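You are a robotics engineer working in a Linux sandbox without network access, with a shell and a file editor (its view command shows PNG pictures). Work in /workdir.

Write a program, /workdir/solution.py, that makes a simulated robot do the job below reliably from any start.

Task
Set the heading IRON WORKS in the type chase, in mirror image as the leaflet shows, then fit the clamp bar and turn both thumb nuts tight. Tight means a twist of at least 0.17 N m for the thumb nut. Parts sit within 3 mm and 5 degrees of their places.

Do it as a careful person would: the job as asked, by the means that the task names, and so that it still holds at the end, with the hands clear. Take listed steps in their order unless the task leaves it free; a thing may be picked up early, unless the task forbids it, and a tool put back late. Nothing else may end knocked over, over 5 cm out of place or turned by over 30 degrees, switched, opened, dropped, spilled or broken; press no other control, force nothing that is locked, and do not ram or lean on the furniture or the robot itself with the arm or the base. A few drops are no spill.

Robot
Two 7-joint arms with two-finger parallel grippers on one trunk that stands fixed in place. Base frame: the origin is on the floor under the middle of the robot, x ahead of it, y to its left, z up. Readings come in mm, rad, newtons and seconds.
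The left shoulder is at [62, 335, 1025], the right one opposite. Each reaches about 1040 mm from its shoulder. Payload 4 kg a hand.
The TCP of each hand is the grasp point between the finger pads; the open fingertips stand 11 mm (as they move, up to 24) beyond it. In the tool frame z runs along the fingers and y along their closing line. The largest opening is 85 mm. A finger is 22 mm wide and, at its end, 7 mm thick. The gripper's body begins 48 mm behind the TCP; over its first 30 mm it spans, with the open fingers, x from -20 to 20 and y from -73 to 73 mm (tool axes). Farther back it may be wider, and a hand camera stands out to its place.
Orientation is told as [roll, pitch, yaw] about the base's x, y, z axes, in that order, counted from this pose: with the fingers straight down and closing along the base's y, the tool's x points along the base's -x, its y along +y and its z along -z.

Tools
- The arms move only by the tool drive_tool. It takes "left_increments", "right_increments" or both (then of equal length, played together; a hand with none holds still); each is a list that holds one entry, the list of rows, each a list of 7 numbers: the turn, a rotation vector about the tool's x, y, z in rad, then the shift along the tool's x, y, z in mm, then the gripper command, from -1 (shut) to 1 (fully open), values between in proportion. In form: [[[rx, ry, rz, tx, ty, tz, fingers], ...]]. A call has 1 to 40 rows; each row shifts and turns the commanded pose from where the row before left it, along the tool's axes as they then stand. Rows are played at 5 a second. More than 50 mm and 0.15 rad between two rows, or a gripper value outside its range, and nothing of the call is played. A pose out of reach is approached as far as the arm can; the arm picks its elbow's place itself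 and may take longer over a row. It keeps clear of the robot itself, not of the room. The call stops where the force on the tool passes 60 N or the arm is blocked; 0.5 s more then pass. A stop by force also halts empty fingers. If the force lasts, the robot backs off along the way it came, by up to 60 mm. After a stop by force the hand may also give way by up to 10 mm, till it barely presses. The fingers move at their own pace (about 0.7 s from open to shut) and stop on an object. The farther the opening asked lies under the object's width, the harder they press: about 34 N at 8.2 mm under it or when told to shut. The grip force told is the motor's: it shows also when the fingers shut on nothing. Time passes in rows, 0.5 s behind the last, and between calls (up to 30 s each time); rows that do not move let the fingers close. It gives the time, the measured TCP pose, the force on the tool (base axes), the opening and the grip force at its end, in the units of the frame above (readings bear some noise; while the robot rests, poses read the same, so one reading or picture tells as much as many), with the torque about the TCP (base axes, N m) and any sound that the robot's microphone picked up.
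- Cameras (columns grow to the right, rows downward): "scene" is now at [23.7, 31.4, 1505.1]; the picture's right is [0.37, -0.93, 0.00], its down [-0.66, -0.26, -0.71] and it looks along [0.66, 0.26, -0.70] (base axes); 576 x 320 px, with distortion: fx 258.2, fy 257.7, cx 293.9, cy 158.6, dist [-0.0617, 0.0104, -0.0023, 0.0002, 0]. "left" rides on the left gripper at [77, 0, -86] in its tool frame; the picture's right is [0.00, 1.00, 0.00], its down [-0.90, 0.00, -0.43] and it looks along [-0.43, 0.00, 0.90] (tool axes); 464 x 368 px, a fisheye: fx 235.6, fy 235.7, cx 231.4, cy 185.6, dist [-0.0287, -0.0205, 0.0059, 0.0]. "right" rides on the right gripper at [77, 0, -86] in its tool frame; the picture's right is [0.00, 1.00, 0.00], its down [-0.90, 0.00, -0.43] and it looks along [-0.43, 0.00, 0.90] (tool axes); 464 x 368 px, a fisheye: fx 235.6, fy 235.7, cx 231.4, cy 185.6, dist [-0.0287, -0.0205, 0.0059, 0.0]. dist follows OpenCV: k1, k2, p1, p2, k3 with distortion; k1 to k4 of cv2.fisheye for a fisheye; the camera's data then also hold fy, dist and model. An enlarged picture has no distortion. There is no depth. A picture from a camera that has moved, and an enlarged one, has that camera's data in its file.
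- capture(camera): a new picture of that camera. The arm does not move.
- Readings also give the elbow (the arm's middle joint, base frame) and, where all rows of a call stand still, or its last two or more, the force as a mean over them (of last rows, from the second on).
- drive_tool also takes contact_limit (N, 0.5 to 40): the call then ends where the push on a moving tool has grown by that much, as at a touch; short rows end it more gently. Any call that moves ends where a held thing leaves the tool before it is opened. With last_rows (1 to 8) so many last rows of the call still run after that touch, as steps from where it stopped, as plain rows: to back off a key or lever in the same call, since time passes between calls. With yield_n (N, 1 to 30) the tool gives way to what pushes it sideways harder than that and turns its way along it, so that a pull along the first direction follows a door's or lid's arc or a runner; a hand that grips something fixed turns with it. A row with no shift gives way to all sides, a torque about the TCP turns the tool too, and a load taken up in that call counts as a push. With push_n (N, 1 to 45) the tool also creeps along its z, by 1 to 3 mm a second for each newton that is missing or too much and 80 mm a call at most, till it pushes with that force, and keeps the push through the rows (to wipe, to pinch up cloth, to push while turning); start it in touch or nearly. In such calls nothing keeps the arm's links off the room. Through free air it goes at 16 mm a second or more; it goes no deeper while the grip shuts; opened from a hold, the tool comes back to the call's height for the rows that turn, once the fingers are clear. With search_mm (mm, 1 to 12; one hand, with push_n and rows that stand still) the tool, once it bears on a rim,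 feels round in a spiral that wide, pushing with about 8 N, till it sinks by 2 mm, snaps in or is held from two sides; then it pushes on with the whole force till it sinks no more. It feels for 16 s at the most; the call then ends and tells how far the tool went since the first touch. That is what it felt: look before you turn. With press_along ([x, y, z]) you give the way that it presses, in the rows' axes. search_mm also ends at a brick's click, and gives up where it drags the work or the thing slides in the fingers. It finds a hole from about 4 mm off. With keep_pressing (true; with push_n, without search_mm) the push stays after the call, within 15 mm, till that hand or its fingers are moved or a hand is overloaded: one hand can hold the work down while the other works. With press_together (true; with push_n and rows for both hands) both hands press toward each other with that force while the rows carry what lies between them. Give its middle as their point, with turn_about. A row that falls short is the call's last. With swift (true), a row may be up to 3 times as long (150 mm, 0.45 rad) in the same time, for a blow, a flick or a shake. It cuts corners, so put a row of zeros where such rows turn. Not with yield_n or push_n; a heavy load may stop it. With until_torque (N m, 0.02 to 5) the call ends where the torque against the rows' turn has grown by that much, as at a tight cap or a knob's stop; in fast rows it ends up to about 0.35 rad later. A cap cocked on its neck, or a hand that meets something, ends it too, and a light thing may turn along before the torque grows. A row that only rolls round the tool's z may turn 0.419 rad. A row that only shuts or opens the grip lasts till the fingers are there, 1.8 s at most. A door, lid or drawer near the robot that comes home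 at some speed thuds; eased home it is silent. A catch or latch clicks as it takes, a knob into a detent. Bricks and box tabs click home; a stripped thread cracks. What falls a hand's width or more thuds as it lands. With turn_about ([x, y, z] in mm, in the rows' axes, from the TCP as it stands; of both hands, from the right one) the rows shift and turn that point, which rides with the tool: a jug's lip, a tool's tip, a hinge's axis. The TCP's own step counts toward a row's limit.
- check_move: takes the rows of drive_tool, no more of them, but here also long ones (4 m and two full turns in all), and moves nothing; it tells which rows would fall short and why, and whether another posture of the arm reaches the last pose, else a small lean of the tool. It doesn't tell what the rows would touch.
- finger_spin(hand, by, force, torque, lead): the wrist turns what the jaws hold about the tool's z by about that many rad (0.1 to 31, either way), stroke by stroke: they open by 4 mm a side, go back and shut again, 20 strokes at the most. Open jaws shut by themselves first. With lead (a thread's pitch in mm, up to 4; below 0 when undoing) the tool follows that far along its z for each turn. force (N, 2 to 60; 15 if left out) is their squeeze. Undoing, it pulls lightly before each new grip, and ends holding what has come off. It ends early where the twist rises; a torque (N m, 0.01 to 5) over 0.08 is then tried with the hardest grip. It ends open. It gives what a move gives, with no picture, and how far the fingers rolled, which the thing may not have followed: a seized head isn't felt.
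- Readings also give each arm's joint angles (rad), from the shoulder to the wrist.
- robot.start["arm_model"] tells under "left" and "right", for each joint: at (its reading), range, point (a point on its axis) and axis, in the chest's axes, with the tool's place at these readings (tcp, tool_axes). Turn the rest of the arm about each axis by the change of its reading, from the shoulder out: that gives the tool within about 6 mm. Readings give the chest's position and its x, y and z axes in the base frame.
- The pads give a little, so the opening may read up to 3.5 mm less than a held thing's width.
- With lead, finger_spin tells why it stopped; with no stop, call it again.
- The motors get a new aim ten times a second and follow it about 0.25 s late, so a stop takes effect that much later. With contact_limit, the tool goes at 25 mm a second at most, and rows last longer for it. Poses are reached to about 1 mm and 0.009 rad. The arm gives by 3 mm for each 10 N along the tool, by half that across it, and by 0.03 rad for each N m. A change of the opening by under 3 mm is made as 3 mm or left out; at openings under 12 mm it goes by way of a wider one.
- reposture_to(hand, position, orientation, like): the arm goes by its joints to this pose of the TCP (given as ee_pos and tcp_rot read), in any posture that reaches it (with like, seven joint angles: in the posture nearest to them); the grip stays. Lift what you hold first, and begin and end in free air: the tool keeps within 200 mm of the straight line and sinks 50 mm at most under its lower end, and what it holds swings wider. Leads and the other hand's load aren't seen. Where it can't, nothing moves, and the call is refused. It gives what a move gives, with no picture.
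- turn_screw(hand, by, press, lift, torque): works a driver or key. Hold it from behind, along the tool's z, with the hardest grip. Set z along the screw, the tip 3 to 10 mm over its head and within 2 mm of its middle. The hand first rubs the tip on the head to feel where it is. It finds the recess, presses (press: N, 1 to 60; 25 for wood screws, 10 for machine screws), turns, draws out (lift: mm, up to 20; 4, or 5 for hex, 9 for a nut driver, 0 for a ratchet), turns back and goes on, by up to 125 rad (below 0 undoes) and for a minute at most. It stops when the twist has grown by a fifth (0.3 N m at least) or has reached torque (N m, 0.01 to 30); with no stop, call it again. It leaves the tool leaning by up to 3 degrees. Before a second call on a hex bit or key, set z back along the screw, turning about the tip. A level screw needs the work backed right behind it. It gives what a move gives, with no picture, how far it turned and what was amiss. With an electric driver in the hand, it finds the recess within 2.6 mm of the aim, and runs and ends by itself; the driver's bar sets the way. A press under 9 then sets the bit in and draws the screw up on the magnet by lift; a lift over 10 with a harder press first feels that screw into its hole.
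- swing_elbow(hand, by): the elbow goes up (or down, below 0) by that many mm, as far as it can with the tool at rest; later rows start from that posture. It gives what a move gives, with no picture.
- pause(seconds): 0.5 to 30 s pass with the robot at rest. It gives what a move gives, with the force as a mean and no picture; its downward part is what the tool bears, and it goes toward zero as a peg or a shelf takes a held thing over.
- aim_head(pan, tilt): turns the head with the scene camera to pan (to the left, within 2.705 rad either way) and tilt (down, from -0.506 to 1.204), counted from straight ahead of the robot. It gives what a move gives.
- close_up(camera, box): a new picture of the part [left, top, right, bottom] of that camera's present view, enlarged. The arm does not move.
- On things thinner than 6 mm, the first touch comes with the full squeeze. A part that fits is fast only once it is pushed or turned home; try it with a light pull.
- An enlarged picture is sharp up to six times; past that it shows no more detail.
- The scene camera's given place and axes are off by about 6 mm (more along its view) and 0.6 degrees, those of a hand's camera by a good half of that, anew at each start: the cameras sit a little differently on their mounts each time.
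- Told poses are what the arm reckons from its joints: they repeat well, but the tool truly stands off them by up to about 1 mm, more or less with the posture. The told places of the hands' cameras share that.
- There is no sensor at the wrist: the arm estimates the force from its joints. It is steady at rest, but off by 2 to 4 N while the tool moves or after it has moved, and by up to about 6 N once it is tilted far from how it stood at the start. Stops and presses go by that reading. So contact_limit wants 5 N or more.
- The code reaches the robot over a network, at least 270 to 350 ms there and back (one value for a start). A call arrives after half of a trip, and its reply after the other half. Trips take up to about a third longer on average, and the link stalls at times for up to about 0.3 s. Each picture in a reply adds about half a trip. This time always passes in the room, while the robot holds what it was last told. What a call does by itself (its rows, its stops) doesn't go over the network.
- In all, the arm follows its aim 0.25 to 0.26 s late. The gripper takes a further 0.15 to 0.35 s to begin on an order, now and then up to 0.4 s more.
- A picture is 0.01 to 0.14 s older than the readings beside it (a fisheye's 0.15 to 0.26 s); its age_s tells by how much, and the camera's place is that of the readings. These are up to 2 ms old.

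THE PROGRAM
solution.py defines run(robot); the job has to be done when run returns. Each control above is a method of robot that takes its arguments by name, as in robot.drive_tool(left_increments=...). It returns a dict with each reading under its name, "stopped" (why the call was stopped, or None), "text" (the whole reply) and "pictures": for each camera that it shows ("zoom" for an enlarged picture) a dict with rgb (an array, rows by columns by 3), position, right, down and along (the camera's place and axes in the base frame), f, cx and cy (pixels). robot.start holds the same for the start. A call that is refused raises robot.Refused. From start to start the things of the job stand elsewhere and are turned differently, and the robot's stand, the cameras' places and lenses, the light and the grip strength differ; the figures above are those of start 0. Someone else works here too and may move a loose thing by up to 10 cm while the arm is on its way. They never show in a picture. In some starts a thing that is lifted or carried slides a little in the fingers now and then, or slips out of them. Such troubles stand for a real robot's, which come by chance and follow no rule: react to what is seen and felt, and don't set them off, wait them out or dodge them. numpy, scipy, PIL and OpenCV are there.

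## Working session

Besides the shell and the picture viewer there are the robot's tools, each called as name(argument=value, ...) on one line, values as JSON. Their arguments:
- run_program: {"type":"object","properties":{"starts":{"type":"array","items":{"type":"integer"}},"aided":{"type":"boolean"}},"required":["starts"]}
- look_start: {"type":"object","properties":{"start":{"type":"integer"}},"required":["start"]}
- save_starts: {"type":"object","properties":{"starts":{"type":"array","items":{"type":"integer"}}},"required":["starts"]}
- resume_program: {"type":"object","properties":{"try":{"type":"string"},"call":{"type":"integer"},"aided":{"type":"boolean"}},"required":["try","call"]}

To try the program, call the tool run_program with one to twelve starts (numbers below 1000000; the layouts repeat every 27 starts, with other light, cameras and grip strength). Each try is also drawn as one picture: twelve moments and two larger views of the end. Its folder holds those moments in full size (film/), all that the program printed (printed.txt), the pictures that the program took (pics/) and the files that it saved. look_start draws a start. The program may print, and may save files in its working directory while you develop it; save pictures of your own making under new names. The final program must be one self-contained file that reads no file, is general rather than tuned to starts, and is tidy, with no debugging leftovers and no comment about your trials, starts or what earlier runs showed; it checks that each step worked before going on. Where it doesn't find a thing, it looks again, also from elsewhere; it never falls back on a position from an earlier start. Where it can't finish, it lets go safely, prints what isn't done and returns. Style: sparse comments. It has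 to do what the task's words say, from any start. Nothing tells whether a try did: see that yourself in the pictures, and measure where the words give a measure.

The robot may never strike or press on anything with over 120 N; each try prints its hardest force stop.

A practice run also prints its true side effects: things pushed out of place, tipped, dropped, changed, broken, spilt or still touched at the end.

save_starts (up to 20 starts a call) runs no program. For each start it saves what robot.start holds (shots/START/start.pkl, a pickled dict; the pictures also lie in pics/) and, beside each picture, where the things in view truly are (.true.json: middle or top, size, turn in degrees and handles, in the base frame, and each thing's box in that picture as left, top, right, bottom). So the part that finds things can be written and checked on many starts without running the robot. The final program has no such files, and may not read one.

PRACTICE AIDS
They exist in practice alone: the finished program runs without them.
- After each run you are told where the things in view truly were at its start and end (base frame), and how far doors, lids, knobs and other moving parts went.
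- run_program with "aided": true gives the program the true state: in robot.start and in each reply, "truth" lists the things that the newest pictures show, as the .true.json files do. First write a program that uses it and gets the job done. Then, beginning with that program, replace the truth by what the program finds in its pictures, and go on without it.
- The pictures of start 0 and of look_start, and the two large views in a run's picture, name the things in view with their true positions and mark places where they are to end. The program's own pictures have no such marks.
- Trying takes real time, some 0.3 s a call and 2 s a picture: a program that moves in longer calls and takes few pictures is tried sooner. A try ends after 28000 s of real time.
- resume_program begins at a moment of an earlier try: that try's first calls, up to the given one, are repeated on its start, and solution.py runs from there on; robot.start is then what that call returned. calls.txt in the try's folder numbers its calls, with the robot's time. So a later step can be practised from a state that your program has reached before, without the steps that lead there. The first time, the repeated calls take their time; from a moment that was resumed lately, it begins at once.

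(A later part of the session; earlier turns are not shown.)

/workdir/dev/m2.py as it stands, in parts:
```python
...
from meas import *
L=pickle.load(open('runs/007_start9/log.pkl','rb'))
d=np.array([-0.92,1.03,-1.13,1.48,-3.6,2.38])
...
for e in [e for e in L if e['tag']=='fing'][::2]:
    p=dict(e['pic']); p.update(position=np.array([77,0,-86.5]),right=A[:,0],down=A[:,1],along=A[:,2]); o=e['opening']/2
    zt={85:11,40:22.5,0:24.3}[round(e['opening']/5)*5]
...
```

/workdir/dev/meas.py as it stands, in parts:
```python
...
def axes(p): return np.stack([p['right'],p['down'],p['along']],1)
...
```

View /workdir/v.png

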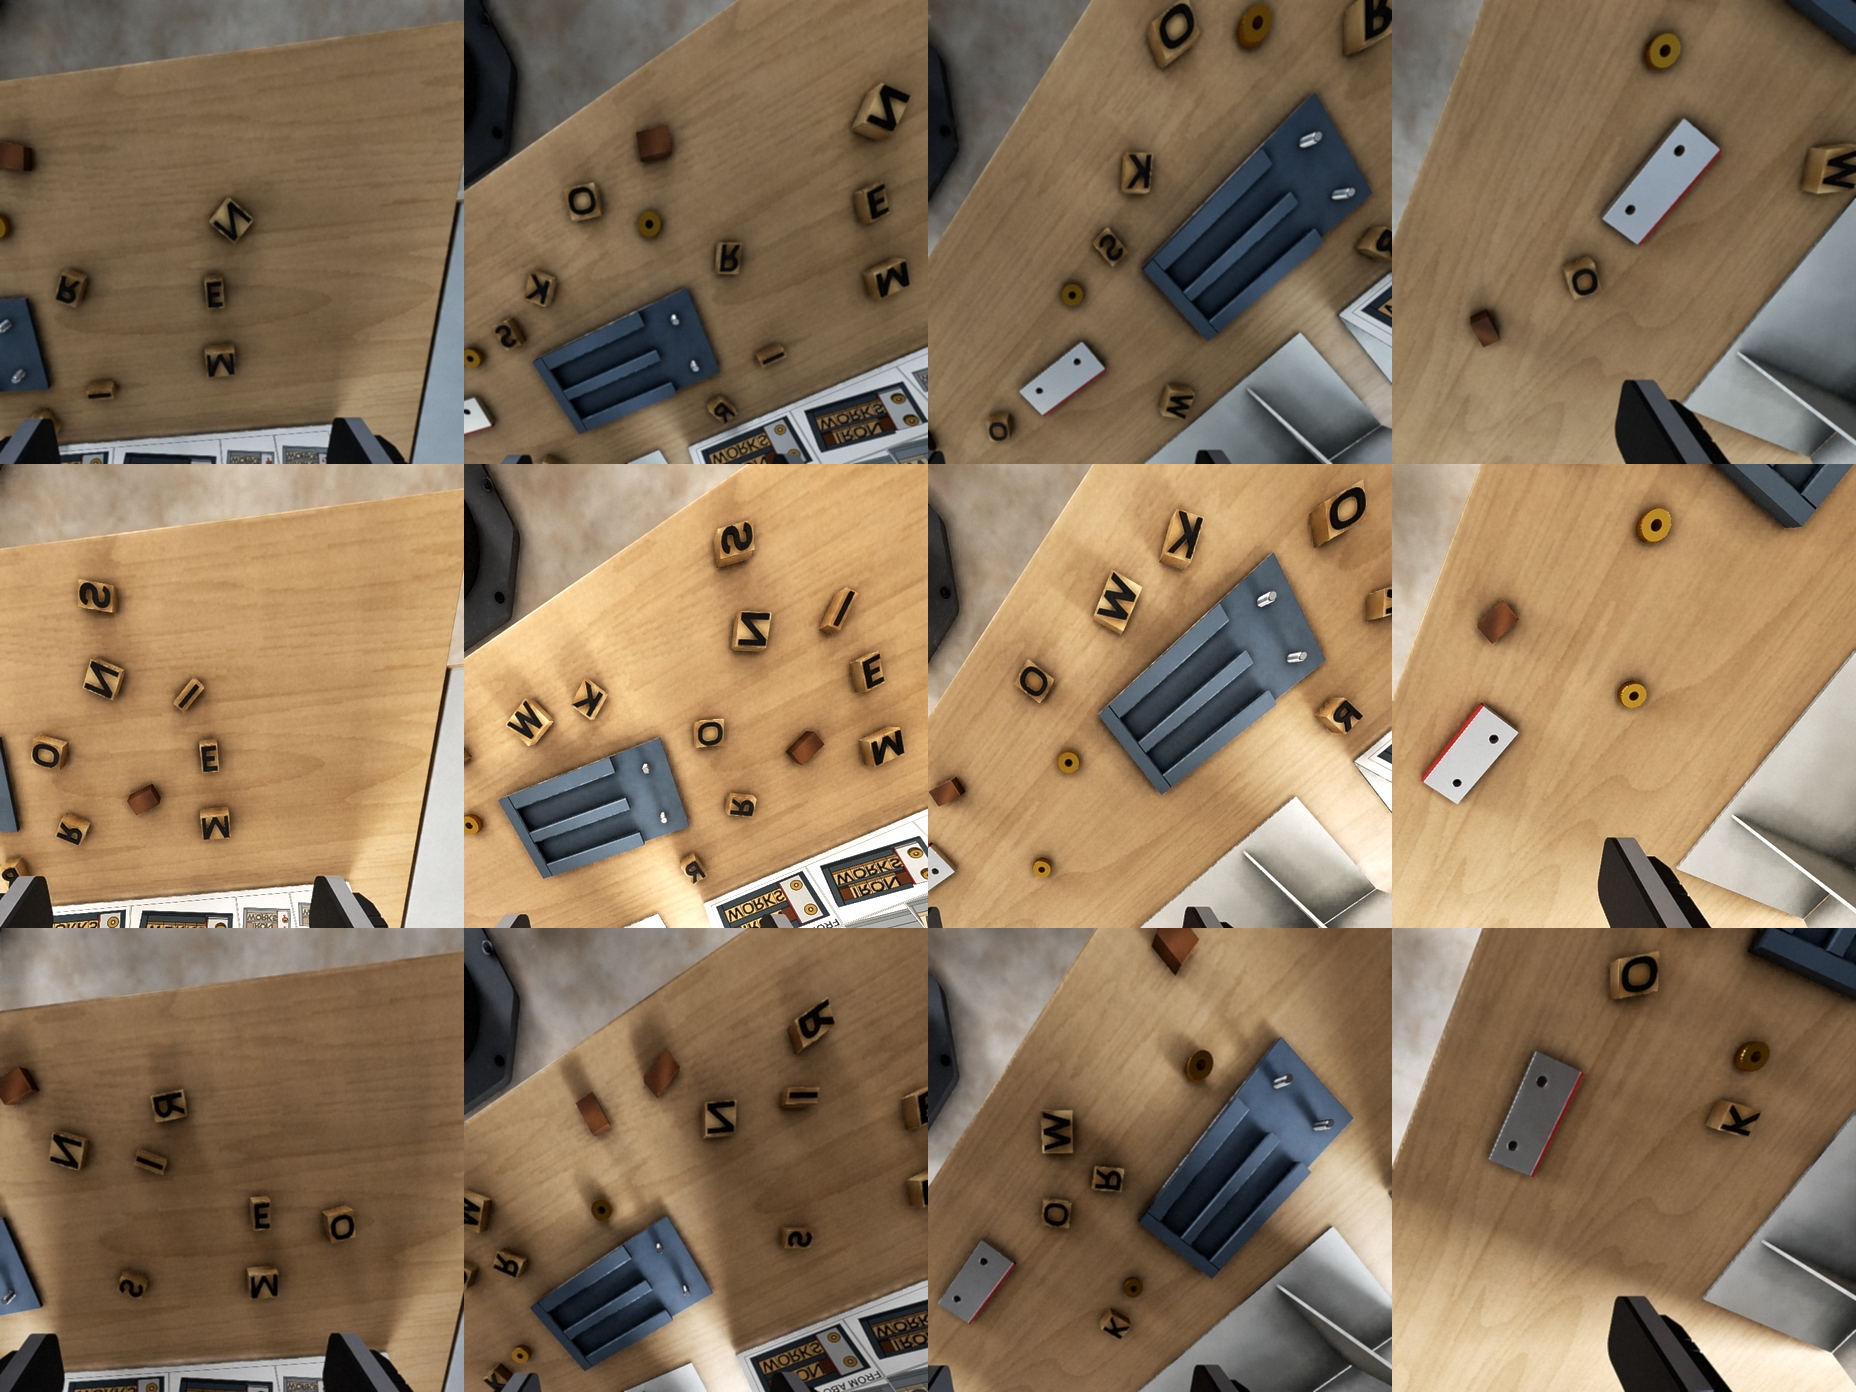

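```bash
cd /workdir; mkdir -p src; cat > src/a_geom.py <<'E'
"""Sets IRON WORKS in the type chase, fits the clamp bar and tightens both thumb nuts."""
import itertools

import cv2
import numpy as np
from numpy.linalg import inv, norm
from scipy import ndimage

PI = np.pi
EX, EY, EZ = np.eye(3)


# ---------------------------------------------------------------- poses (4 x 4, mm)

def rotation(vector):
    return cv2.Rodrigues(np.array(vector, float))[0]


def rotation_vector(matrix):
    return cv2.Rodrigues(np.array(matrix[:3, :3], float))[0].ravel()


def frame(position=(0, 0, 0), turn=(0, 0, 0)):
    pose = np.eye(4)
    pose[:3, :3] = rotation(turn)
    pose[:3, 3] = position
    return pose


def flat(x=0.0, y=0.0, z=0.0, yaw=0.0):
    return frame((x, y, z), (0, 0, yaw))


def nudge(v):
    """A small motion: a shift in mm, then a turn in hundredths of a radian."""
    return frame(v[:3], np.asarray(v[3:6]) / 100)


def shifted(pose, offset):
    return frame(offset) @ pose


def raised(pose, height):
    return shifted(pose, (0, 0, height))


def apply(pose, points):
    return np.asarray(points, float) @ pose[:3, :3].T + pose[:3, 3]


def yaw_of(pose):
    return np.arctan2(pose[1, 0], pose[0, 0])


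def tilt_of(pose):
    return np.arccos(np.clip(pose[2, 2], -1, 1))


def wrap(angle, period=2 * PI):
    return (angle + period / 2) % period - period / 2


def apart(a, b):
    return norm(a[:2, 3] - b[:2, 3])


def corners(box):
    return np.array(list(itertools.product(*zip(*box))), float)


def box_distance(points, box):
    return norm(np.maximum(0, np.maximum(np.subtract(box[0], points), points - np.array(box[1]))), axis=-1)


# ---------------------------------------------------------------- the parts

# Chase frame: on the table under its middle, x toward the end wall, y toward the first line.
FLOOR, RAIL_TOP, WALL, RAIL_END = 8.0, 20.0, 88.0, -40.4
RAIL_IN, RAIL_OUT, LINE_Y = 7.2, 37.8, 22.5
STUD_X, STUD_Y, STUD_TOP, PITCH = -74.0, 30.0, 30.0, 1.25
HOLE_X = -8.0
LINES = ((LINE_Y, ("spacer", "I", "R", "O", "N", "spacer")), (-LINE_Y, ("W", "O", "R", "K", "S")))
WIDTHS = dict(I=13, R=22, O=26, N=28, W=36, K=24, S=20, E=18, M=32)
BODY, RELIEF = 20.0, 3.0
EITHER, BOTH, OUTLINE = 0, 1, 2


def arc(x, y, a, b, start, end, grow=0.0, power=2.0):
    t = np.radians(np.linspace(start, end, int(abs(end - start) / 12) + 2))
    c, s = (np.sign(v) * abs(v) ** (2 / power) for v in (np.cos(t), np.sin(t)))
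    normal = np.stack([b * np.cos(t), a * np.sin(t)], 1)
    return list(np.stack([x + a * c, y + b * s], 1) + grow * normal / norm(normal, axis=1)[:, None])


def glyph_outlines():
    """The mirrored letters from above: outer contours anticlockwise, counters clockwise."""
    def half_turned(points):
        return points + [(-x, -y) for x, y in points]

    def mirrored(points):
        return points + [(-x, y) for x, y in points[::-1]]

    spine = arc(0, 5.4, 6.3, 5.4, -90, 160, 2.2) + arc(0, 5.4, 6.3, 5.4, 160, -90, -2.2)[:-1]
    return dict(
        I=[half_turned([(2.2, -13), (2.2, 13)])],
        R=[[(5.1, -13), (9.5, -13), (9.5, 13)] + arc(-1.1, 5, 8, 8, 90, 248)
           + [(-9.5, -13), (-4.4, -13), (0.8, -3), (5.1, -3)],
           [(5.1, 8.6), (5.1, 1.4)] + arc(-1.1, 5, 3.6, 3.6, 270, 90)],
        O=[arc(0, 0, 11.5, 13, 0, 360, power=2.5)[1:], arc(0, 0, 7.1, 8.6, 360, 0, power=2.9)[1:]],
        N=[half_turned([(-12.5, -13), (-7.4, -13), (8.1, 6.6), (8.1, -13), (12.5, -13)])],
        W=[mirrored([(0.01, 4.9), (4.9, -13), (9.6, -13), (16.3, 13), (11.7, 13), (7.2, -4.3), (2.3, 13)])],
        K=[[(6.1, -13), (10.5, -13), (10.5, 13), (6.1, 13), (6.1, 2.1), (-3.9, 13), (-9.8, 13), (-0.2, 1.3),
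            (-10.1, -13), (-4.6, -13), (3, -2.3), (6.1, -5.3)]],
        S=[half_turned(spine)],
        E=[[(-7.5, -13), (7.5, -13), (7.5, 13), (-7.5, 13), (-7.5, 8.6), (3.1, 8.6), (3.1, 2.2), (-5.3, 2.2),
            (-5.3, -2.2), (3.1, -2.2), (3.1, -8.6), (-7.5, -8.6)]],
        M=[mirrored([(2, -13), (10.1, 5.1), (10.1, -13), (14.5, -13), (14.5, 13), (8.8, 13), (0.01, -6.4)])])


class Shape:
    """Edge samples of a rigid part, each with the normals of the two faces that meet there."""

    def __init__(self, size, period=2 * PI):
        self.size = np.array(size, float)
        self.period = period
        self.box = (self.size * [-0.5, -0.5, 0], self.size * [0.5, 0.5, 1])
        self.solids = []
        self.samples = np.zeros((0, 14))

    def edge(self, a, b, face1, face2, rule=EITHER, weight=1.0, step=2.0):
        a, b = np.array(a, float), np.array(b, float)
        length = norm(b - a)
        n = max(1, round(length / step))
        if length > 0.3:
            rest = [*(b - a) / length, *face1, *face2, rule, weight]
            self.samples = np.vstack([self.samples] + [[*(a + (b - a) * (i + 0.5) / n), *rest] for i in range(n)])

    def prism(self, contour, bottom, top, rule=EITHER, weight=1.0, step=2.0):
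        for a, b in zip(contour, np.roll(contour, -1, 0)):
            side = np.array([b[1] - a[1], a[0] - b[0], 0]) / max(norm(np.subtract(a, b)), 1e-6)
            self.edge((*a, top), (*b, top), EZ, side, rule, weight, step)
            if bottom is not None:
                self.edge((*a, bottom), (*b, bottom), side, side, BOTH, weight, step)

    def cuboid(self, low, high, weight=1.0, step=2.0):
        ends = np.array([low, high], float)
        for k, i, j in itertools.product(range(3), (0, 1), (0, 1)):
            u, v = (k + 1) % 3, (k + 2) % 3
            line = ends.copy()
            line[:, u], line[:, v] = ends[i, u], ends[j, v]
            self.edge(*line, np.eye(3)[u] * (2 * i - 1), np.eye(3)[v] * (2 * j - 1), EITHER, weight, step)
        self.solids.append((low, high))


def chase_shape():
    chase = Shape((200, 110, RAIL_TOP))
    top, lip = RAIL_TOP, RAIL_TOP - 1.5

    def edge(*args):
        chase.edge(*args, step=3.0)

    for s in (1, -1):
        edge((-100, 55 * s, 0), (100, 55 * s, 0), s * EY, s * EY, BOTH)
        edge((-100, 54.9 * s, FLOOR), (RAIL_END, 54.9 * s, FLOOR), EZ, s * EY)
        edge((RAIL_END, 54.9 * s, top), (100, 54.9 * s, top), EZ, s * EY)
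        for y, side in ((RAIL_IN, s), (RAIL_OUT, -s)):
            slope = (EZ + side * EY) / np.sqrt(2)
            edge((RAIL_END, s * y, lip), (WALL, s * y, lip), slope, side * EY)
            edge((RAIL_END, s * y - 1.5 * side, top), (WALL, s * y - 1.5 * side, top), EZ, slope, EITHER, 0.3)
        for y0, y1 in ((0, 5.5), (40, 54)):
            edge((RAIL_END, s * y0, top), (RAIL_END, s * y1, top), EZ, -EX)
            edge((RAIL_END, s * y0, FLOOR), (RAIL_END, s * y1, FLOOR), EZ, -EX, BOTH, 0.5)
        edge((WALL, s * 9, lip), (WALL, s * 36, lip), (EZ - EX) / np.sqrt(2), -EX)
        edge((100 * s, -55, 0), (100 * s, 55, 0), s * EX, s * EX, BOTH)
        chase.prism(arc(STUD_X, s * STUD_Y, 3, 3, 0, 360)[::2], None, STUD_TOP, EITHER, 0.3)
        chase.solids += [((RAIL_END, s * 46.4 - 8.6, 0), (100, s * 46.4 + 8.6, lip)),
                         ((STUD_X - 4, s * STUD_Y - 4, 0), (STUD_X + 4, s * STUD_Y + 4, STUD_TOP))]
    edge((-99.8, -55, FLOOR), (-99.8, 55, FLOOR), EZ, -EX)
    edge((99.9, -55, top), (99.9, 55, top), EZ, EX)
    chase.solids += [((-100, -55, 0), (100, 55, FLOOR)), ((WALL, -55, 0), (100, 55, lip)),
                     ((RAIL_END, -RAIL_IN, 0), (100, RAIL_IN, lip))]
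    return chase


def make_shapes():
    shapes = dict(chase=chase_shape(), spacer=Shape((20, 30, 19), PI), bar=Shape((46, 100, 10)),
                  nut=Shape((24, 24, 12), PI / 18))
    for letter, contours in GLYPHS.items():
        half = WIDTHS[letter] / 2
        block = shapes[letter] = Shape((2 * half, 30, BODY), PI if letter in "IONS" else 2 * PI)
        block.cuboid((0.1 - half, -14.9, 0), (half - 0.1, 14.9, BODY), 0.25)
        for contour in contours:
            block.prism(np.array(contour), BODY, BODY + RELIEF, OUTLINE, step=1.5)
    shapes["spacer"].cuboid((-9.9, -14.9, 0), (9.9, 14.9, 19), step=1.5)
    bar, nut = shapes["bar"], shapes["nut"]
    bar.cuboid((-23, -50, 0), (23, 50, 10), step=3.0)
    bar.edge((21, -50, 10), (21, 50, 10), EZ, EZ, step=3.0)
    for s in (1, -1):
        bar.prism(arc(HOLE_X, s * STUD_Y, 4.5, 4.5, 360, 0), None, 10)
    nut.prism(arc(0, 0, 11.8, 11.8, 0, 360), 0, 12, step=1.2)
    nut.prism(arc(0, 0, 4.3, 4.3, 360, 0), None, 12)
    nut.solids.append(((-9, -9, 0), (9, 9, 12)))
    return shapes


GLYPHS = glyph_outlines()
SHAPES = make_shapes()


def height_of(kind):
    return STUD_TOP if kind == "chase" else SHAPES[kind].size[2] + RELIEF * (kind in GLYPHS)


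def bounds(kind):
    low, high = SHAPES[kind].box
    return low, np.array([high[0], high[1], height_of(kind)])


class Part:
    def __init__(self, kind, pose, score=1.0):
        self.kind, self.pose, self.score = kind, pose, score
        self.shape = SHAPES[kind]


# ---------------------------------------------------------------- the gripper

FINGERS_DOWN = frame(turn=(0, PI, 0))
MOUNT = np.array([[0, -0.90283, -0.43, 77], [1, 0, 0, 0], [0, -0.43, 0.90283, -86.5], [0, 0, 0, 1.0]])


def fingertip(opening):
    """How far the fingertips stand beyond the TCP."""
    return np.sqrt(57.0 ** 2 - (opening / 2 - 5.3) ** 2) - 32.4


def both_sides(box):
    (x0, y0, z0), (x1, y1, z1) = box
    return [box, ((x0, -y1, z0), (x1, -y0, z1))]


def gripper_boxes(opening):
    y, z = opening / 2, fingertip(opening)
    return (both_sides(((-11, y, z - 37), (11, y + 7, z))) + both_sides(((-7.5, y + 7, z - 45), (7.5, y + 13.5, z - 6.5)))
            + both_sides(((-18, min(y, 17), -70), (18, y + 40, z - 39))) + [((-20, -73, -75), (20, 73, -48))])


def pad_shape(opening, inner=1.9, outer=7.0, front=11.0, lower=1.2, upper=36.5):
    """The light side faces of the finger pads, in the tool frame."""
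    pads = Shape((1, 1, 1))
    y, z = opening / 2, fingertip(opening)
    for s in (1, -1):
        for d in (inner, outer):
            pads.edge((front, s * (y + d), z - 34), (front, s * (y + d), z - 5), EX, EX)
        for d in (lower, upper):
            pads.edge((front, s * (y + inner + 0.7), z - d), (front, s * (y + outer - 0.7), z - d), EX, EX, step=0.6)
    return pads


E
cat > src/b_vision.py <<'E'
# ---------------------------------------------------------------- pictures

class View:
    """An enlarged picture from a hand camera. lens.error is that camera's offset from its told place."""

    def __init__(self, picture, lens, opening):
        self.rgb = picture["rgb"].astype(np.float32)
        self.smooth = cv2.GaussianBlur(self.rgb, (0, 0), 0.7)
        self.K = np.array([[picture["f"], 0, picture["cx"]], [0, picture["f"], picture["cy"]], [0, 0, 1]])
        self.told = frame(picture["position"])
        u, _, v = np.linalg.svd(np.stack([picture[k] for k in ("right", "down", "along")], 1))
        self.told[:3, :3] = u @ v
        self.tool = self.told @ inv(MOUNT)
        self.lens, self.opening = lens, opening
        self.wood = wood_colour(self.smooth)

    @property
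    def camera(self):
        return self.told @ nudge(self.lens.error)

    def pixels(self, points):
        q = points @ self.K.T
        return q[:, :2] / np.maximum(q[:, 2:], 1e-3)

    def gripper(self):
        return [(self.tool, box) for box in gripper_boxes(self.opening)]

    def plan(self, plane, half, cover=(), step=1.0):
        """The picture as laid flat on a plane, and where that plane is in view."""
        to_camera = inv(self.camera)
        local = to_camera @ plane
        warp = self.K @ local[:3, [0, 1, 3]] @ np.array([[step, 0, -half], [0, step, -half], [0, 0, 1]])
        seen = np.ones(self.rgb.shape[:2], np.uint8)
        for pose, box in self.gripper() + list(cover):
            outline = cv2.convexHull(self.pixels(apply(to_camera @ pose, corners(box))).astype(np.int32))
            cv2.fillConvexPoly(seen, outline, 0)
        size = (int(2 * half / step) + 1,) * 2
        blur = cv2.GaussianBlur(self.rgb, (0, 0), max(0.4, 0.4 * step * self.K[0, 0] / abs(local[2, 3])))
        image = cv2.warpPerspective(blur, warp, size, flags=cv2.INTER_LINEAR | cv2.WARP_INVERSE_MAP,
                                    borderMode=cv2.BORDER_REPLICATE)
        seen = cv2.warpPerspective(cv2.erode(seen, np.ones((3, 3))), warp, size,
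                                   flags=cv2.INTER_NEAREST | cv2.WARP_INVERSE_MAP)
        rows, columns = np.indices(size)
        return image, (seen > 0) & (warp[2, 0] * columns + warp[2, 1] * rows + warp[2, 2] > 0)


def hues(rgb):
    log = np.log(rgb + 10)
    return log[..., 0] - log[..., 1], log[..., 1] - log[..., 2]


def wood_colour(rgb):
    pixels = rgb[::4, ::4].reshape(-1, 3)
    red, yellow = hues(pixels)
    warmth = red + yellow
    bright = pixels[:, 0] > 0.4 * np.percentile(pixels[:, 0], 90)
    return np.median(pixels[bright & (warmth >= 0.7 * np.percentile(warmth[bright], 85))], axis=0)


def features(image, wood):
    """Maps that are near 0 on the table and near 1 on each sort of part."""
    red, yellow = hues(image)
    wood_red, wood_yellow = hues(wood)
    red, yellow = red - wood_red, yellow - wood_yellow
    warm = np.clip(image[..., 0] - 0.8 * image[..., 2], 0, None) / (wood[0] - 0.8 * wood[2])
    cold = np.clip(-(red + yellow) / max(wood_red + wood_yellow, 0.3), -0.2, 1.3)
    return dict(ink=-np.log(warm + 0.35), cold=cold, red=np.clip(red / 0.25, -0.3, 1.2),
                yellow=np.clip((yellow - red) / 0.5, -0.3, 1.2), wood=(cold < 0.55) & (warm > 0.12))


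# ---------------------------------------------------------------- fitting shapes to edges

def hidden(points, eye, box):
    way = eye - points
    way[abs(way) < 1e-9] = 1e-9
    a, b = (np.add(box[0], 0.35) - points) / way, (np.subtract(box[1], 0.35) - points) / way
    near, far = np.minimum(a, b).max(1), np.maximum(a, b).min(1)
    return (near < far) & (far > 0) & (near < 1)


def visible_samples(view, shape, local, cover):
    """local: the shape's pose in the camera frame; cover: (pose, box) pairs that may hide it."""
    s = shape.samples
    eye = inv(local)[:3, 3]
    way = eye - s[:, :3]
    way /= norm(way, axis=1)[:, None]
    one, two = (way * s[:, 6:9]).sum(1), (way * s[:, 9:12]).sum(1)
    keep = np.choose(s[:, 12].astype(int),
                     [np.maximum(one, two) > 0.1, np.minimum(one, two) > 0.1, (one > 0.1) & (two <= 0.1)])
    uv = view.pixels(apply(local, s[:, :3]))
    keep &= (uv > 4).all(1) & (uv < np.array(view.rgb.shape[1::-1]) - 5).all(1)
    s = s[keep]
    for box in shape.solids:
        s = s[~hidden(s[:, :3], eye, box)]
    for pose, box in cover:
        there = inv(pose) @ view.camera
        s = s[~hidden(apply(there @ local, s[:, :3]), there[:3, 3], box)]
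    return s


def find_edges(view, uv, normal, reach):
    """Offset (pixels) and strength of the best colour step across each predicted edge point."""
    offsets = np.arange(-np.ceil(reach) - 2, np.ceil(reach) + 2.1, 0.5)
    profile = 0
    for side in (-2, -1, 0, 1, 2):
        at = (uv + side * normal[:, ::-1] * [-1, 1])[:, None] + offsets[None, :, None] * normal[:, None]
        profile = profile + cv2.remap(view.smooth, at.astype(np.float32), None, cv2.INTER_LINEAR,
                                      borderMode=cv2.BORDER_REPLICATE) / 5
    slope = norm(profile[:, 2:] - profile[:, :-2], axis=2) / (profile[:, 1:-1].mean(2) + 40)
    peaks = slope[:, 1:-1] * (slope[:, 1:-1] > slope[:, :-2]) * (slope[:, 1:-1] >= slope[:, 2:])
    best = (np.sqrt(peaks) * np.exp(-(offsets[2:-2] / reach) ** 2)).argmax(1)
    rows = np.arange(len(uv))
    a, b, c = (slope[rows, best + k] for k in range(3))
    fine = np.clip(0.25 * (a - c) / np.minimum(a - 2 * b + c, -1e-9), -0.25, 0.25)
    return offsets[best + 2] + fine, peaks[rows, best]


def fit(sights, spread, reaches):
    """Robust least squares on edges. A sight is (view, shape, x -> pose in the camera frame, cover).

    Returns x, the share of the visible edges that were found, and the standard error of x.
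    """
    spread = np.array(spread, float)
    x = np.zeros(len(spread))
    for reach in reaches:
        system, side = np.diag(spread ** -2), -x / spread ** 2
        found, expected = 0.0, 8.0
        for view, shape, place, cover in sights:
            local = place(x)
            s = visible_samples(view, shape, local, cover)
            if not len(s):
                continue
            points = apply(local, s[:, :3])
            scale = view.K[0, 0] / np.median(points[:, 2])
            uv = view.pixels(points)
            normal = (view.pixels(apply(local, s[:, :3] + 0.1 * s[:, 3:6])) - uv)[:, ::-1] * [1, -1]
            normal /= norm(normal, axis=1)[:, None] + 1e-9
            window = max(reach * scale, 1.5)
            offset, strength = find_edges(view, uv, normal, window)
            sure = s[:, 13] * np.clip(strength / 0.05 - 0.2, 0, 1)
            weight = sure / (1 + (offset / (0.45 * window)) ** 2) ** 2 / max(0.25 * scale, 0.7) ** 2
            jacobian = np.stack([((view.pixels(apply(place(x + d), s[:, :3])) - uv) * normal).sum(1) / 0.01
                                 for d in 0.01 * np.eye(len(x))], 1)
            system += jacobian.T @ (jacobian * weight[:, None])
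            side += jacobian.T @ (weight * offset)
            found += (sure * (abs(offset) < max(0.35 * scale, 0.8))).sum()
            expected += s[:, 13].sum()
        x = x + np.linalg.solve(system, side)
    return x, found / expected, np.sqrt(np.diag(inv(system)))


ON_TABLE = (5, 5, 0.2, 0.05, 0.05, 10)
REACHES = (2.5, 2.0, 1.5, 1.0, 0.7, 0.6)


def refine(views, kind, pose, spread=ON_TABLE, cover=(), reaches=REACHES):
    """The pose that fits the pictures best, and how well. spread is along and about the part's axes."""
    middle = pose @ flat(z=SHAPES[kind].size[2])
    back = flat(z=-SHAPES[kind].size[2])

    def sight(view):
        base = inv(view.camera) @ middle
        return view, SHAPES[kind], lambda x: base @ nudge(x) @ back, view.gripper() + list(cover)

    x, quality, _ = fit([sight(view) for view in views], spread, reaches)
    return middle @ nudge(x) @ back, quality


# ---------------------------------------------------------------- finding parts

def draw(contours, yaw, half, step=1.0):
    size = int(2 * half / step) + 1
    canvas = np.zeros((3 * size, 3 * size), np.uint8)
    turn = rotation((0, 0, yaw))[:2, :2]
    cv2.fillPoly(canvas, [np.rint(((np.array(c) @ turn.T + half) / step * 3 + 1) * 16).astype(np.int32)
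                          for c in contours], 255, shift=4)
    return cv2.resize(canvas, (size, size), interpolation=cv2.INTER_AREA).astype(np.float32) / 255


def footprint(kind, grow=0.0):
    x, y = SHAPES[kind].size[:2] / 2 + grow
    return np.array(arc(0, 0, x, y, 0, 360) if kind == "nut" else [(-x, -y), (x, -y), (x, y), (-x, y)])


class Templates:
    """A stack of weighted patterns, correlated with a map round a point."""

    def __init__(self, labels, patterns, weights, step=1.0):
        self.labels, self.step, self.size = labels, step, len(patterns[0])
        pattern = np.array([cv2.GaussianBlur(p, (0, 0), 0.6).ravel() for p in patterns])
        self.weight = np.array([w.ravel() for w in weights])
        self.first, self.second = self.weight * pattern, self.weight * pattern ** 2

    def match(self, feature, seen, centre, search):
        """For each kind: (correlation, contrast, kind, yaw, pixel) of its best placing."""
        span = (self.size + 2 * search,) * 2
        centre = np.rint(centre)
        mask = cv2.getRectSubPix(np.pad(seen, 1).astype(np.float32), span, tuple(centre + 1))
        value = cv2.getRectSubPix(feature.astype(np.float32), span, tuple(centre)) * mask
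        m, v = (np.lib.stride_tricks.sliding_window_view(a, (self.size,) * 2).reshape(-1, self.size ** 2).T
                for a in (mask, value))
        n, t, f = self.weight @ m + 1e-3, self.first @ m, self.weight @ v
        cross = self.first @ v - t * f / n
        pattern_variance = self.second @ m - t * t / n + 1e-3
        score = cross / np.sqrt(np.maximum(pattern_variance * (self.weight @ (v * v) - f * f / n), 0) + 1e-3)
        score *= np.clip(n / self.weight.sum(1)[:, None] / 0.4 - 1, 0, 1)
        best = {}
        for i, j in enumerate(score.argmax(1)):
            kind, yaw = self.labels[i]
            if kind not in best or score[i, j] > best[kind][0]:
                at = centre + np.array(divmod(j, 2 * search + 1))[::-1] - search
                best[kind] = (score[i, j], cross[i, j] / pattern_variance[i, j], kind, yaw, at)
        return sorted(best.values(), key=lambda hit: -hit[0])


def letter_templates():
    labels = [(k, yaw) for k in GLYPHS for yaw in np.arange(0, SHAPES[k].period - 0.01, PI / 30)]
    return Templates(labels, [draw(GLYPHS[k], yaw, 24) for k, yaw in labels],
                     [draw([footprint(k, 3 if k == "I" else 1.5)], yaw, 24) for k, yaw in labels])


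def silhouette_templates(kind, slant, step):
    """slant: how far the foot of a part appears from its top, per mm of height."""
    size = SHAPES[kind].size
    half = step * np.ceil((norm(size[:2]) / 2 + norm(slant) * size[2] + 5 * step) / step)
    turns = [0] if kind == "nut" else np.arange(0, PI, PI / (36 if kind == "spacer" else 60))
    patterns, weights = [], []
    for yaw in turns:
        top = footprint(kind) @ rotation((0, 0, yaw))[:2, :2].T
        hull = cv2.convexHull(np.vstack([top, top + slant * size[2]]).astype(np.float32))[:, 0]
        patterns.append(draw([hull], 0, half, step))
        weights.append(cv2.dilate(patterns[-1], cv2.getStructuringElement(cv2.MORPH_ELLIPSE, (11, 11))))
        if kind == "chase":
            weights[-1] -= draw([footprint(kind, -14)], yaw, half, step)
    return Templates([(kind, yaw) for yaw in turns], patterns, weights, step)


LETTERS = letter_templates()
# kind: feature, map step, least correlation, least contrast
LOOKS = dict(spacer=("red", 1.0, 0.6, 0.3), nut=("yellow", 1.0, 0.55, 0.25), bar=("cold", 2.0, 0.65, 0.4),
             chase=("cold", 4.0, 0.7, 0.5), letter=("ink", 1.0, 0.62, 0.2))


def peaks_of(response, least, spacing):
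    top = (response == ndimage.maximum_filter(response, spacing)) & (response > least)
    return sorted(np.argwhere(top)[:, ::-1].astype(float), key=lambda p: -response[int(p[1]), int(p[0])])


def find(view, sort, around, radius, cover=(), spread=ON_TABLE):
    """Upright parts of one sort within radius of a pose on the plane that they stand on, best first."""
    name, step, least, contrast = LOOKS[sort]
    size = SHAPES["W" if sort == "letter" else sort].size
    top = size[2] + (RELIEF / 2 if sort == "letter" else 0)
    half = step * np.ceil((radius + norm(size[:2]) / 2 + 25) / step)
    plane = around @ flat(z=top)
    image, seen = view.plan(plane, half, cover, step)
    maps = features(image, view.wood)
    feature = maps[name]

    def mean(values, sigma):
        return (cv2.GaussianBlur((values * seen).astype(np.float32), (0, 0), sigma / step)
                / (cv2.GaussianBlur(seen.astype(np.float32), (0, 0), sigma / step) + 0.05))

    if sort == "letter":
        response, floor = mean(feature - mean(feature, 16), 5), 0.05
    else:
        response, floor = mean(feature, size[0] / 4 if sort != "chase" else 40), 0.7 * contrast
    among_wood = mean(maps["wood"], max(18, size[0])) > 0.35
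    eye = (inv(plane) @ view.camera)[:3, 3]
    parts = []
    for peak in peaks_of(response * among_wood * seen, floor, int(max(13, size[0] / 2) / step))[:40]:
        spot = peak * step - half
        if norm(spot) > radius + size[0] / 3:
            continue
        templates = LETTERS if sort == "letter" else silhouette_templates(
            sort, (eye[:2] - spot) / (eye[2] + size[2]), step)
        hits = templates.match(feature, seen, peak, 8 if sort in ("letter", "spacer", "nut") else 10)
        options = []
        for score, strength, kind, yaw, at in hits[:3]:
            if score > max(least, hits[0][0] - 0.1) and strength > contrast:
                for turn in (0, PI) if sort in ("bar", "chase") else (0,):
                    pose, quality = refine([view], kind, around @ flat(*(at * step - half), 0, yaw + turn), spread,
                                           cover, (1.5 * step,) * 2 + REACHES[1:])
                    options.append(Part(kind, pose, (score + quality) / 2))
        parts += sorted(options, key=lambda part: -part.score)[:1]
    return distinct(parts)


def overlap(a, b):
    def inside(p, q):
        return box_distance((inv(q.pose) @ p.pose)[:3, 3] * [1, 1, 0], q.shape.box) < p.shape.size[:2].min() / 2 - 3
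    return inside(a, b) or inside(b, a)


def distinct(parts):
    kept = []
    for part in sorted(parts, key=lambda p: -p.score):
        if not any(overlap(part, other) for other in kept):
            kept.append(part)
    return kept


def sort_of(kind):
    return "letter" if kind in GLYPHS else kind


E
cat > dev/load.py <<'E'
import glob,pickle,time,json,types
G={}
for f in sorted(glob.glob('/workdir/src/[a-y]_*.py')): exec(compile(open(f).read(),f,'exec'),G)
globals().update({k:v for k,v in G.items() if not k.startswith('__')})
np.set_printoptions(precision=2,suppress=True,linewidth=200)
def kind_of(n): return {'type chase':'chase','spacing block':'spacer','clamp bar':'bar','thumb nut':'nut'}.get(n, n[7].upper() if n.startswith('letter') else None)
def mklens(e=None): return types.SimpleNamespace(error=np.zeros(6) if e is None else np.array(e,float))
def overlay(view,items,z=2,cover=()):
    im=cv2.resize((255*(view.rgb/255)**.7).astype(np.uint8),None,fx=z,fy=z,interpolation=cv2.INTER_CUBIC)
    for shape,pose in items:
        local=inv(view.camera)@pose; s=visible_samples(view,shape,local,cover)
        for uv in view.pixels(apply(local,s[:,:3])): cv2.circle(im,tuple(int(q) for q in (uv+.5)*z),1,(0,255,0),-1)
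    return im[...,::-1].copy()
E
cat > dev/t1.py <<'E'
import sys; sys.path.insert(0,'dev')
from load import *
L=pickle.load(open('runs/007_start9/log.pkl','rb'))
lens=mklens([1.48,-3.6,2.38,-.092,.103,-.113])
V=[View(e['pic'],lens,85) for e in L if e['tag']=='chase' and e['pic']['f']>300]
C0=flat(590.47,225.43,739.84,-1.6732)
for fl in (8,8.5,9,9.5,10):
  for st in (29,30):
    G['FLOOR']=fl; G['STUD_TOP']=st; ch=G['chase_shape']()
    x,q,_=fit([(v,ch,lambda x,v=v:inv(v.told@nudge(lens.error+x[:6]))@C0@nudge([*x[6:9],0,0,x[9]]),v.gripper()) for v in V],[3]*10,(1,.7,.6,.6)); print(fl,st,round(q,3),x)
# fingers
F=[View(e['pic'],lens,e['opening']) for e in L if e['tag']=='fing']
def meas(v,a,b,d):
    s=Shape((1,1,1)); s.edge(a,b,EX,EX,step=.7); base=inv(v.camera)@v.tool
    x,q,_=fit([(v,s,lambda x:base@frame(x[0]*np.array(d)),[])],[5],(1.2,1,.7,.5,.5)); return x[0]
for v in F:
    y,z=v.opening/2,fingertip(v.opening); o=[]
    for s in (1,-1):
        o+=[[1.9+meas(v,(11,s*(y+1.9),z-z0),(11,s*(y+1.9),z-z0+10),(0,s,0)) for z0 in (34,15)]+[7+meas(v,(11,s*(y+7),z-z0),(11,s*(y+7),z-z0+10),(0,s,0)) for z0 in (34,15)]+[d+meas(v,(11,s*(y+2.7),z-d),(11,s*(y+5.7),z-d),(0,0,-1)) for d in (1.2,36.5)]]
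    print(v.opening,round(z,1),np.array(o).ravel())
T=[]
for name in sorted(set(e['tag'] for e in L)-{'chase','fing'}):
    E=[e for e in L if e['tag']==name][1:]; t=E[0]['thing']; k=kind_of(name); vs=[View(e['pic'],lens,85) for e in E]
    P0=flat(*t['centre'][:2],739.84,np.radians(t['yaw']))
    R=[refine([v],k,P0) for v in vs]; P,q=refine(vs,k,R[0][0],(5,5,5,5,5,5))
    print(k,[round(r[1],2) for r in R],[np.r_[(inv(P0)@r[0])[:3,3],np.degrees(yaw_of(inv(P0)@r[0]))] for r in R],(inv(P0)@P)[:3,3])
    T.append(overlay(vs[0],[(SHAPES[k],R[0][0])],1))
cv2.imwrite('v.png',np.vstack([np.hstack(T[i:i+4]) for i in (0,4,8)]))
E
python3 dev/t1.py
```

```text
8 29 0.949 [-0.02 -0.92  2.    0.02 -0.01  0.05 -0.12  0.01 -2.11 -0.03]
8 30 0.946 [-0.03 -0.89  1.93  0.01 -0.    0.05 -0.11  0.01 -2.04 -0.03]
8.5 29 0.94 [ 0.06 -0.58  1.03 -0.03 -0.04  0.05 -0.01  0.01 -1.19 -0.05]
8.5 30 0.943 [ 0.06 -0.62  1.09 -0.04 -0.04  0.05 -0.01  0.01 -1.26 -0.05]
9 29 0.928 [ 0.09 -0.29  0.4  -0.03 -0.06  0.06  0.06  0.01 -0.61 -0.06]
9 30 0.932 [ 0.1  -0.3   0.41 -0.03 -0.06  0.06  0.07  0.01 -0.62 -0.06]
9.5 29 0.887 [-0.05 -0.61  1.15 -0.    0.01  0.06  0.07  0.01 -1.43 -0.01]
9.5 30 0.891 [-0.03 -0.6   1.11 -0.01  0.01  0.06  0.07  0.01 -1.41 -0.02]
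10 29 0.844 [-0.08 -0.8   1.6   0.    0.03  0.06 -0.02  0.01 -1.82 -0.01]
10 30 0.848 [-0.07 -0.79  1.57 -0.    0.03  0.06  0.    0.01 -1.82 -0.01]
85.3 10.7 [ 1.8   1.77  7.    6.98  1.19 36.5   1.9   1.46  7.    6.6   1.51 36.5 ]
60.3 18.9 [ 1.73  1.69  6.99  6.87  1.58 35.79  1.46  1.46  6.68  6.64  0.64 35.96]
40.3 22.6 [ 1.68  1.65  6.95  6.83  1.7  35.93  1.46  1.45  6.68  6.63  1.81 36.05]
20.3 24.4 [ 1.63  1.6   6.89  6.79  1.88 36.02  1.44  1.44  6.65  6.6   1.93 36.12]
0.0 24.4 [ 0.63  0.63  5.86  5.77  1.96 36.29  0.78  0.76  5.65  6.83  2.02 36.28]
bar [np.float64(0.81), np.float64(0.75)] [array([-0.07,  0.04, -0.83,  0.53]), array([-0.25, -0.01, -0.94,  0.51])] [-0.07  0.03 -0.84]
E [np.float64(0.91), np.float64(0.92)] [array([-0.79, -0.86, -0.05,  0.18]), array([-0.42, -0.26, -0.15,  0.19])] [-0.1  -0.36 -0.82]
I [np.float64(0.88), np.float64(0.86)] [array([-0.94,  0.5 , -0.03, -0.04]), array([-0.47,  0.23, -0.02, -0.06])] [-0.57  0.34 -1.26]
K [np.float64(0.87), np.float64(0.91)] [array([-0.53, -0.46, -0.12, -0.  ]), array([-0.27, -0.54, -0.1 ,  0.  ])] [-0.42 -0.52  0.11]
M [np.float64(0.9), np.float64(0.94)] [array([-0.63, -0.42, -0.18,  0.25]), array([-0.62, -0.42, -0.21,  0.2 ])] [-0.63 -0.4  -0.31]
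N [np.float64(0.93), np.float64(0.94)] [array([-0.18,  0.69, -0.12,  0.37]), array([-0.19,  0.72, -0.17,  0.25])] [-0.16  0.66 -0.23]
O [np.float64(0.9), np.float64(0.91)] [array([-0.05,  0.76, -0.11,  0.55]), array([-0.22,  0.55, -0.2 ,  0.44])] [-0.19  0.82 -0.2 ]
R [np.float64(0.88), np.float64(0.82)] [array([ 0.94, -0.54, -0.16,  0.06]), array([ 0.66, -0.41, -0.15, -0.28])] [ 1.07 -0.41 -0.92]
S [np.float64(0.88), np.float64(0.87)] [array([-0.75,  0.21,  0.11, -0.47]), array([-0.67,  0.35,  0.04, -0.59])] [-0.56  0.15 -0.06]
W [np.float64(0.93), np.float64(0.93)] [array([-0.81, -0.24, -0.11, -0.25]), array([-0.78, -0.04, -0.08, -0.26])] [-0.46 -0.15 -0.49]
spacer [np.float64(0.81), np.float64(0.75)] [array([ 0.08,  0.77, -0.3 ,  0.12]), array([-0.4 ,  0.06, -0.21,  1.09])] [-0.87  0.31 -1.5 ]
nut [np.float64(0.77), np.float64(0.68)] [array([ 0.76,  0.57, -0.09, -3.34]), array([ 0.3 ,  0.02, -0.07, -1.12])] [ 0.42  0.46 -1.35]
```

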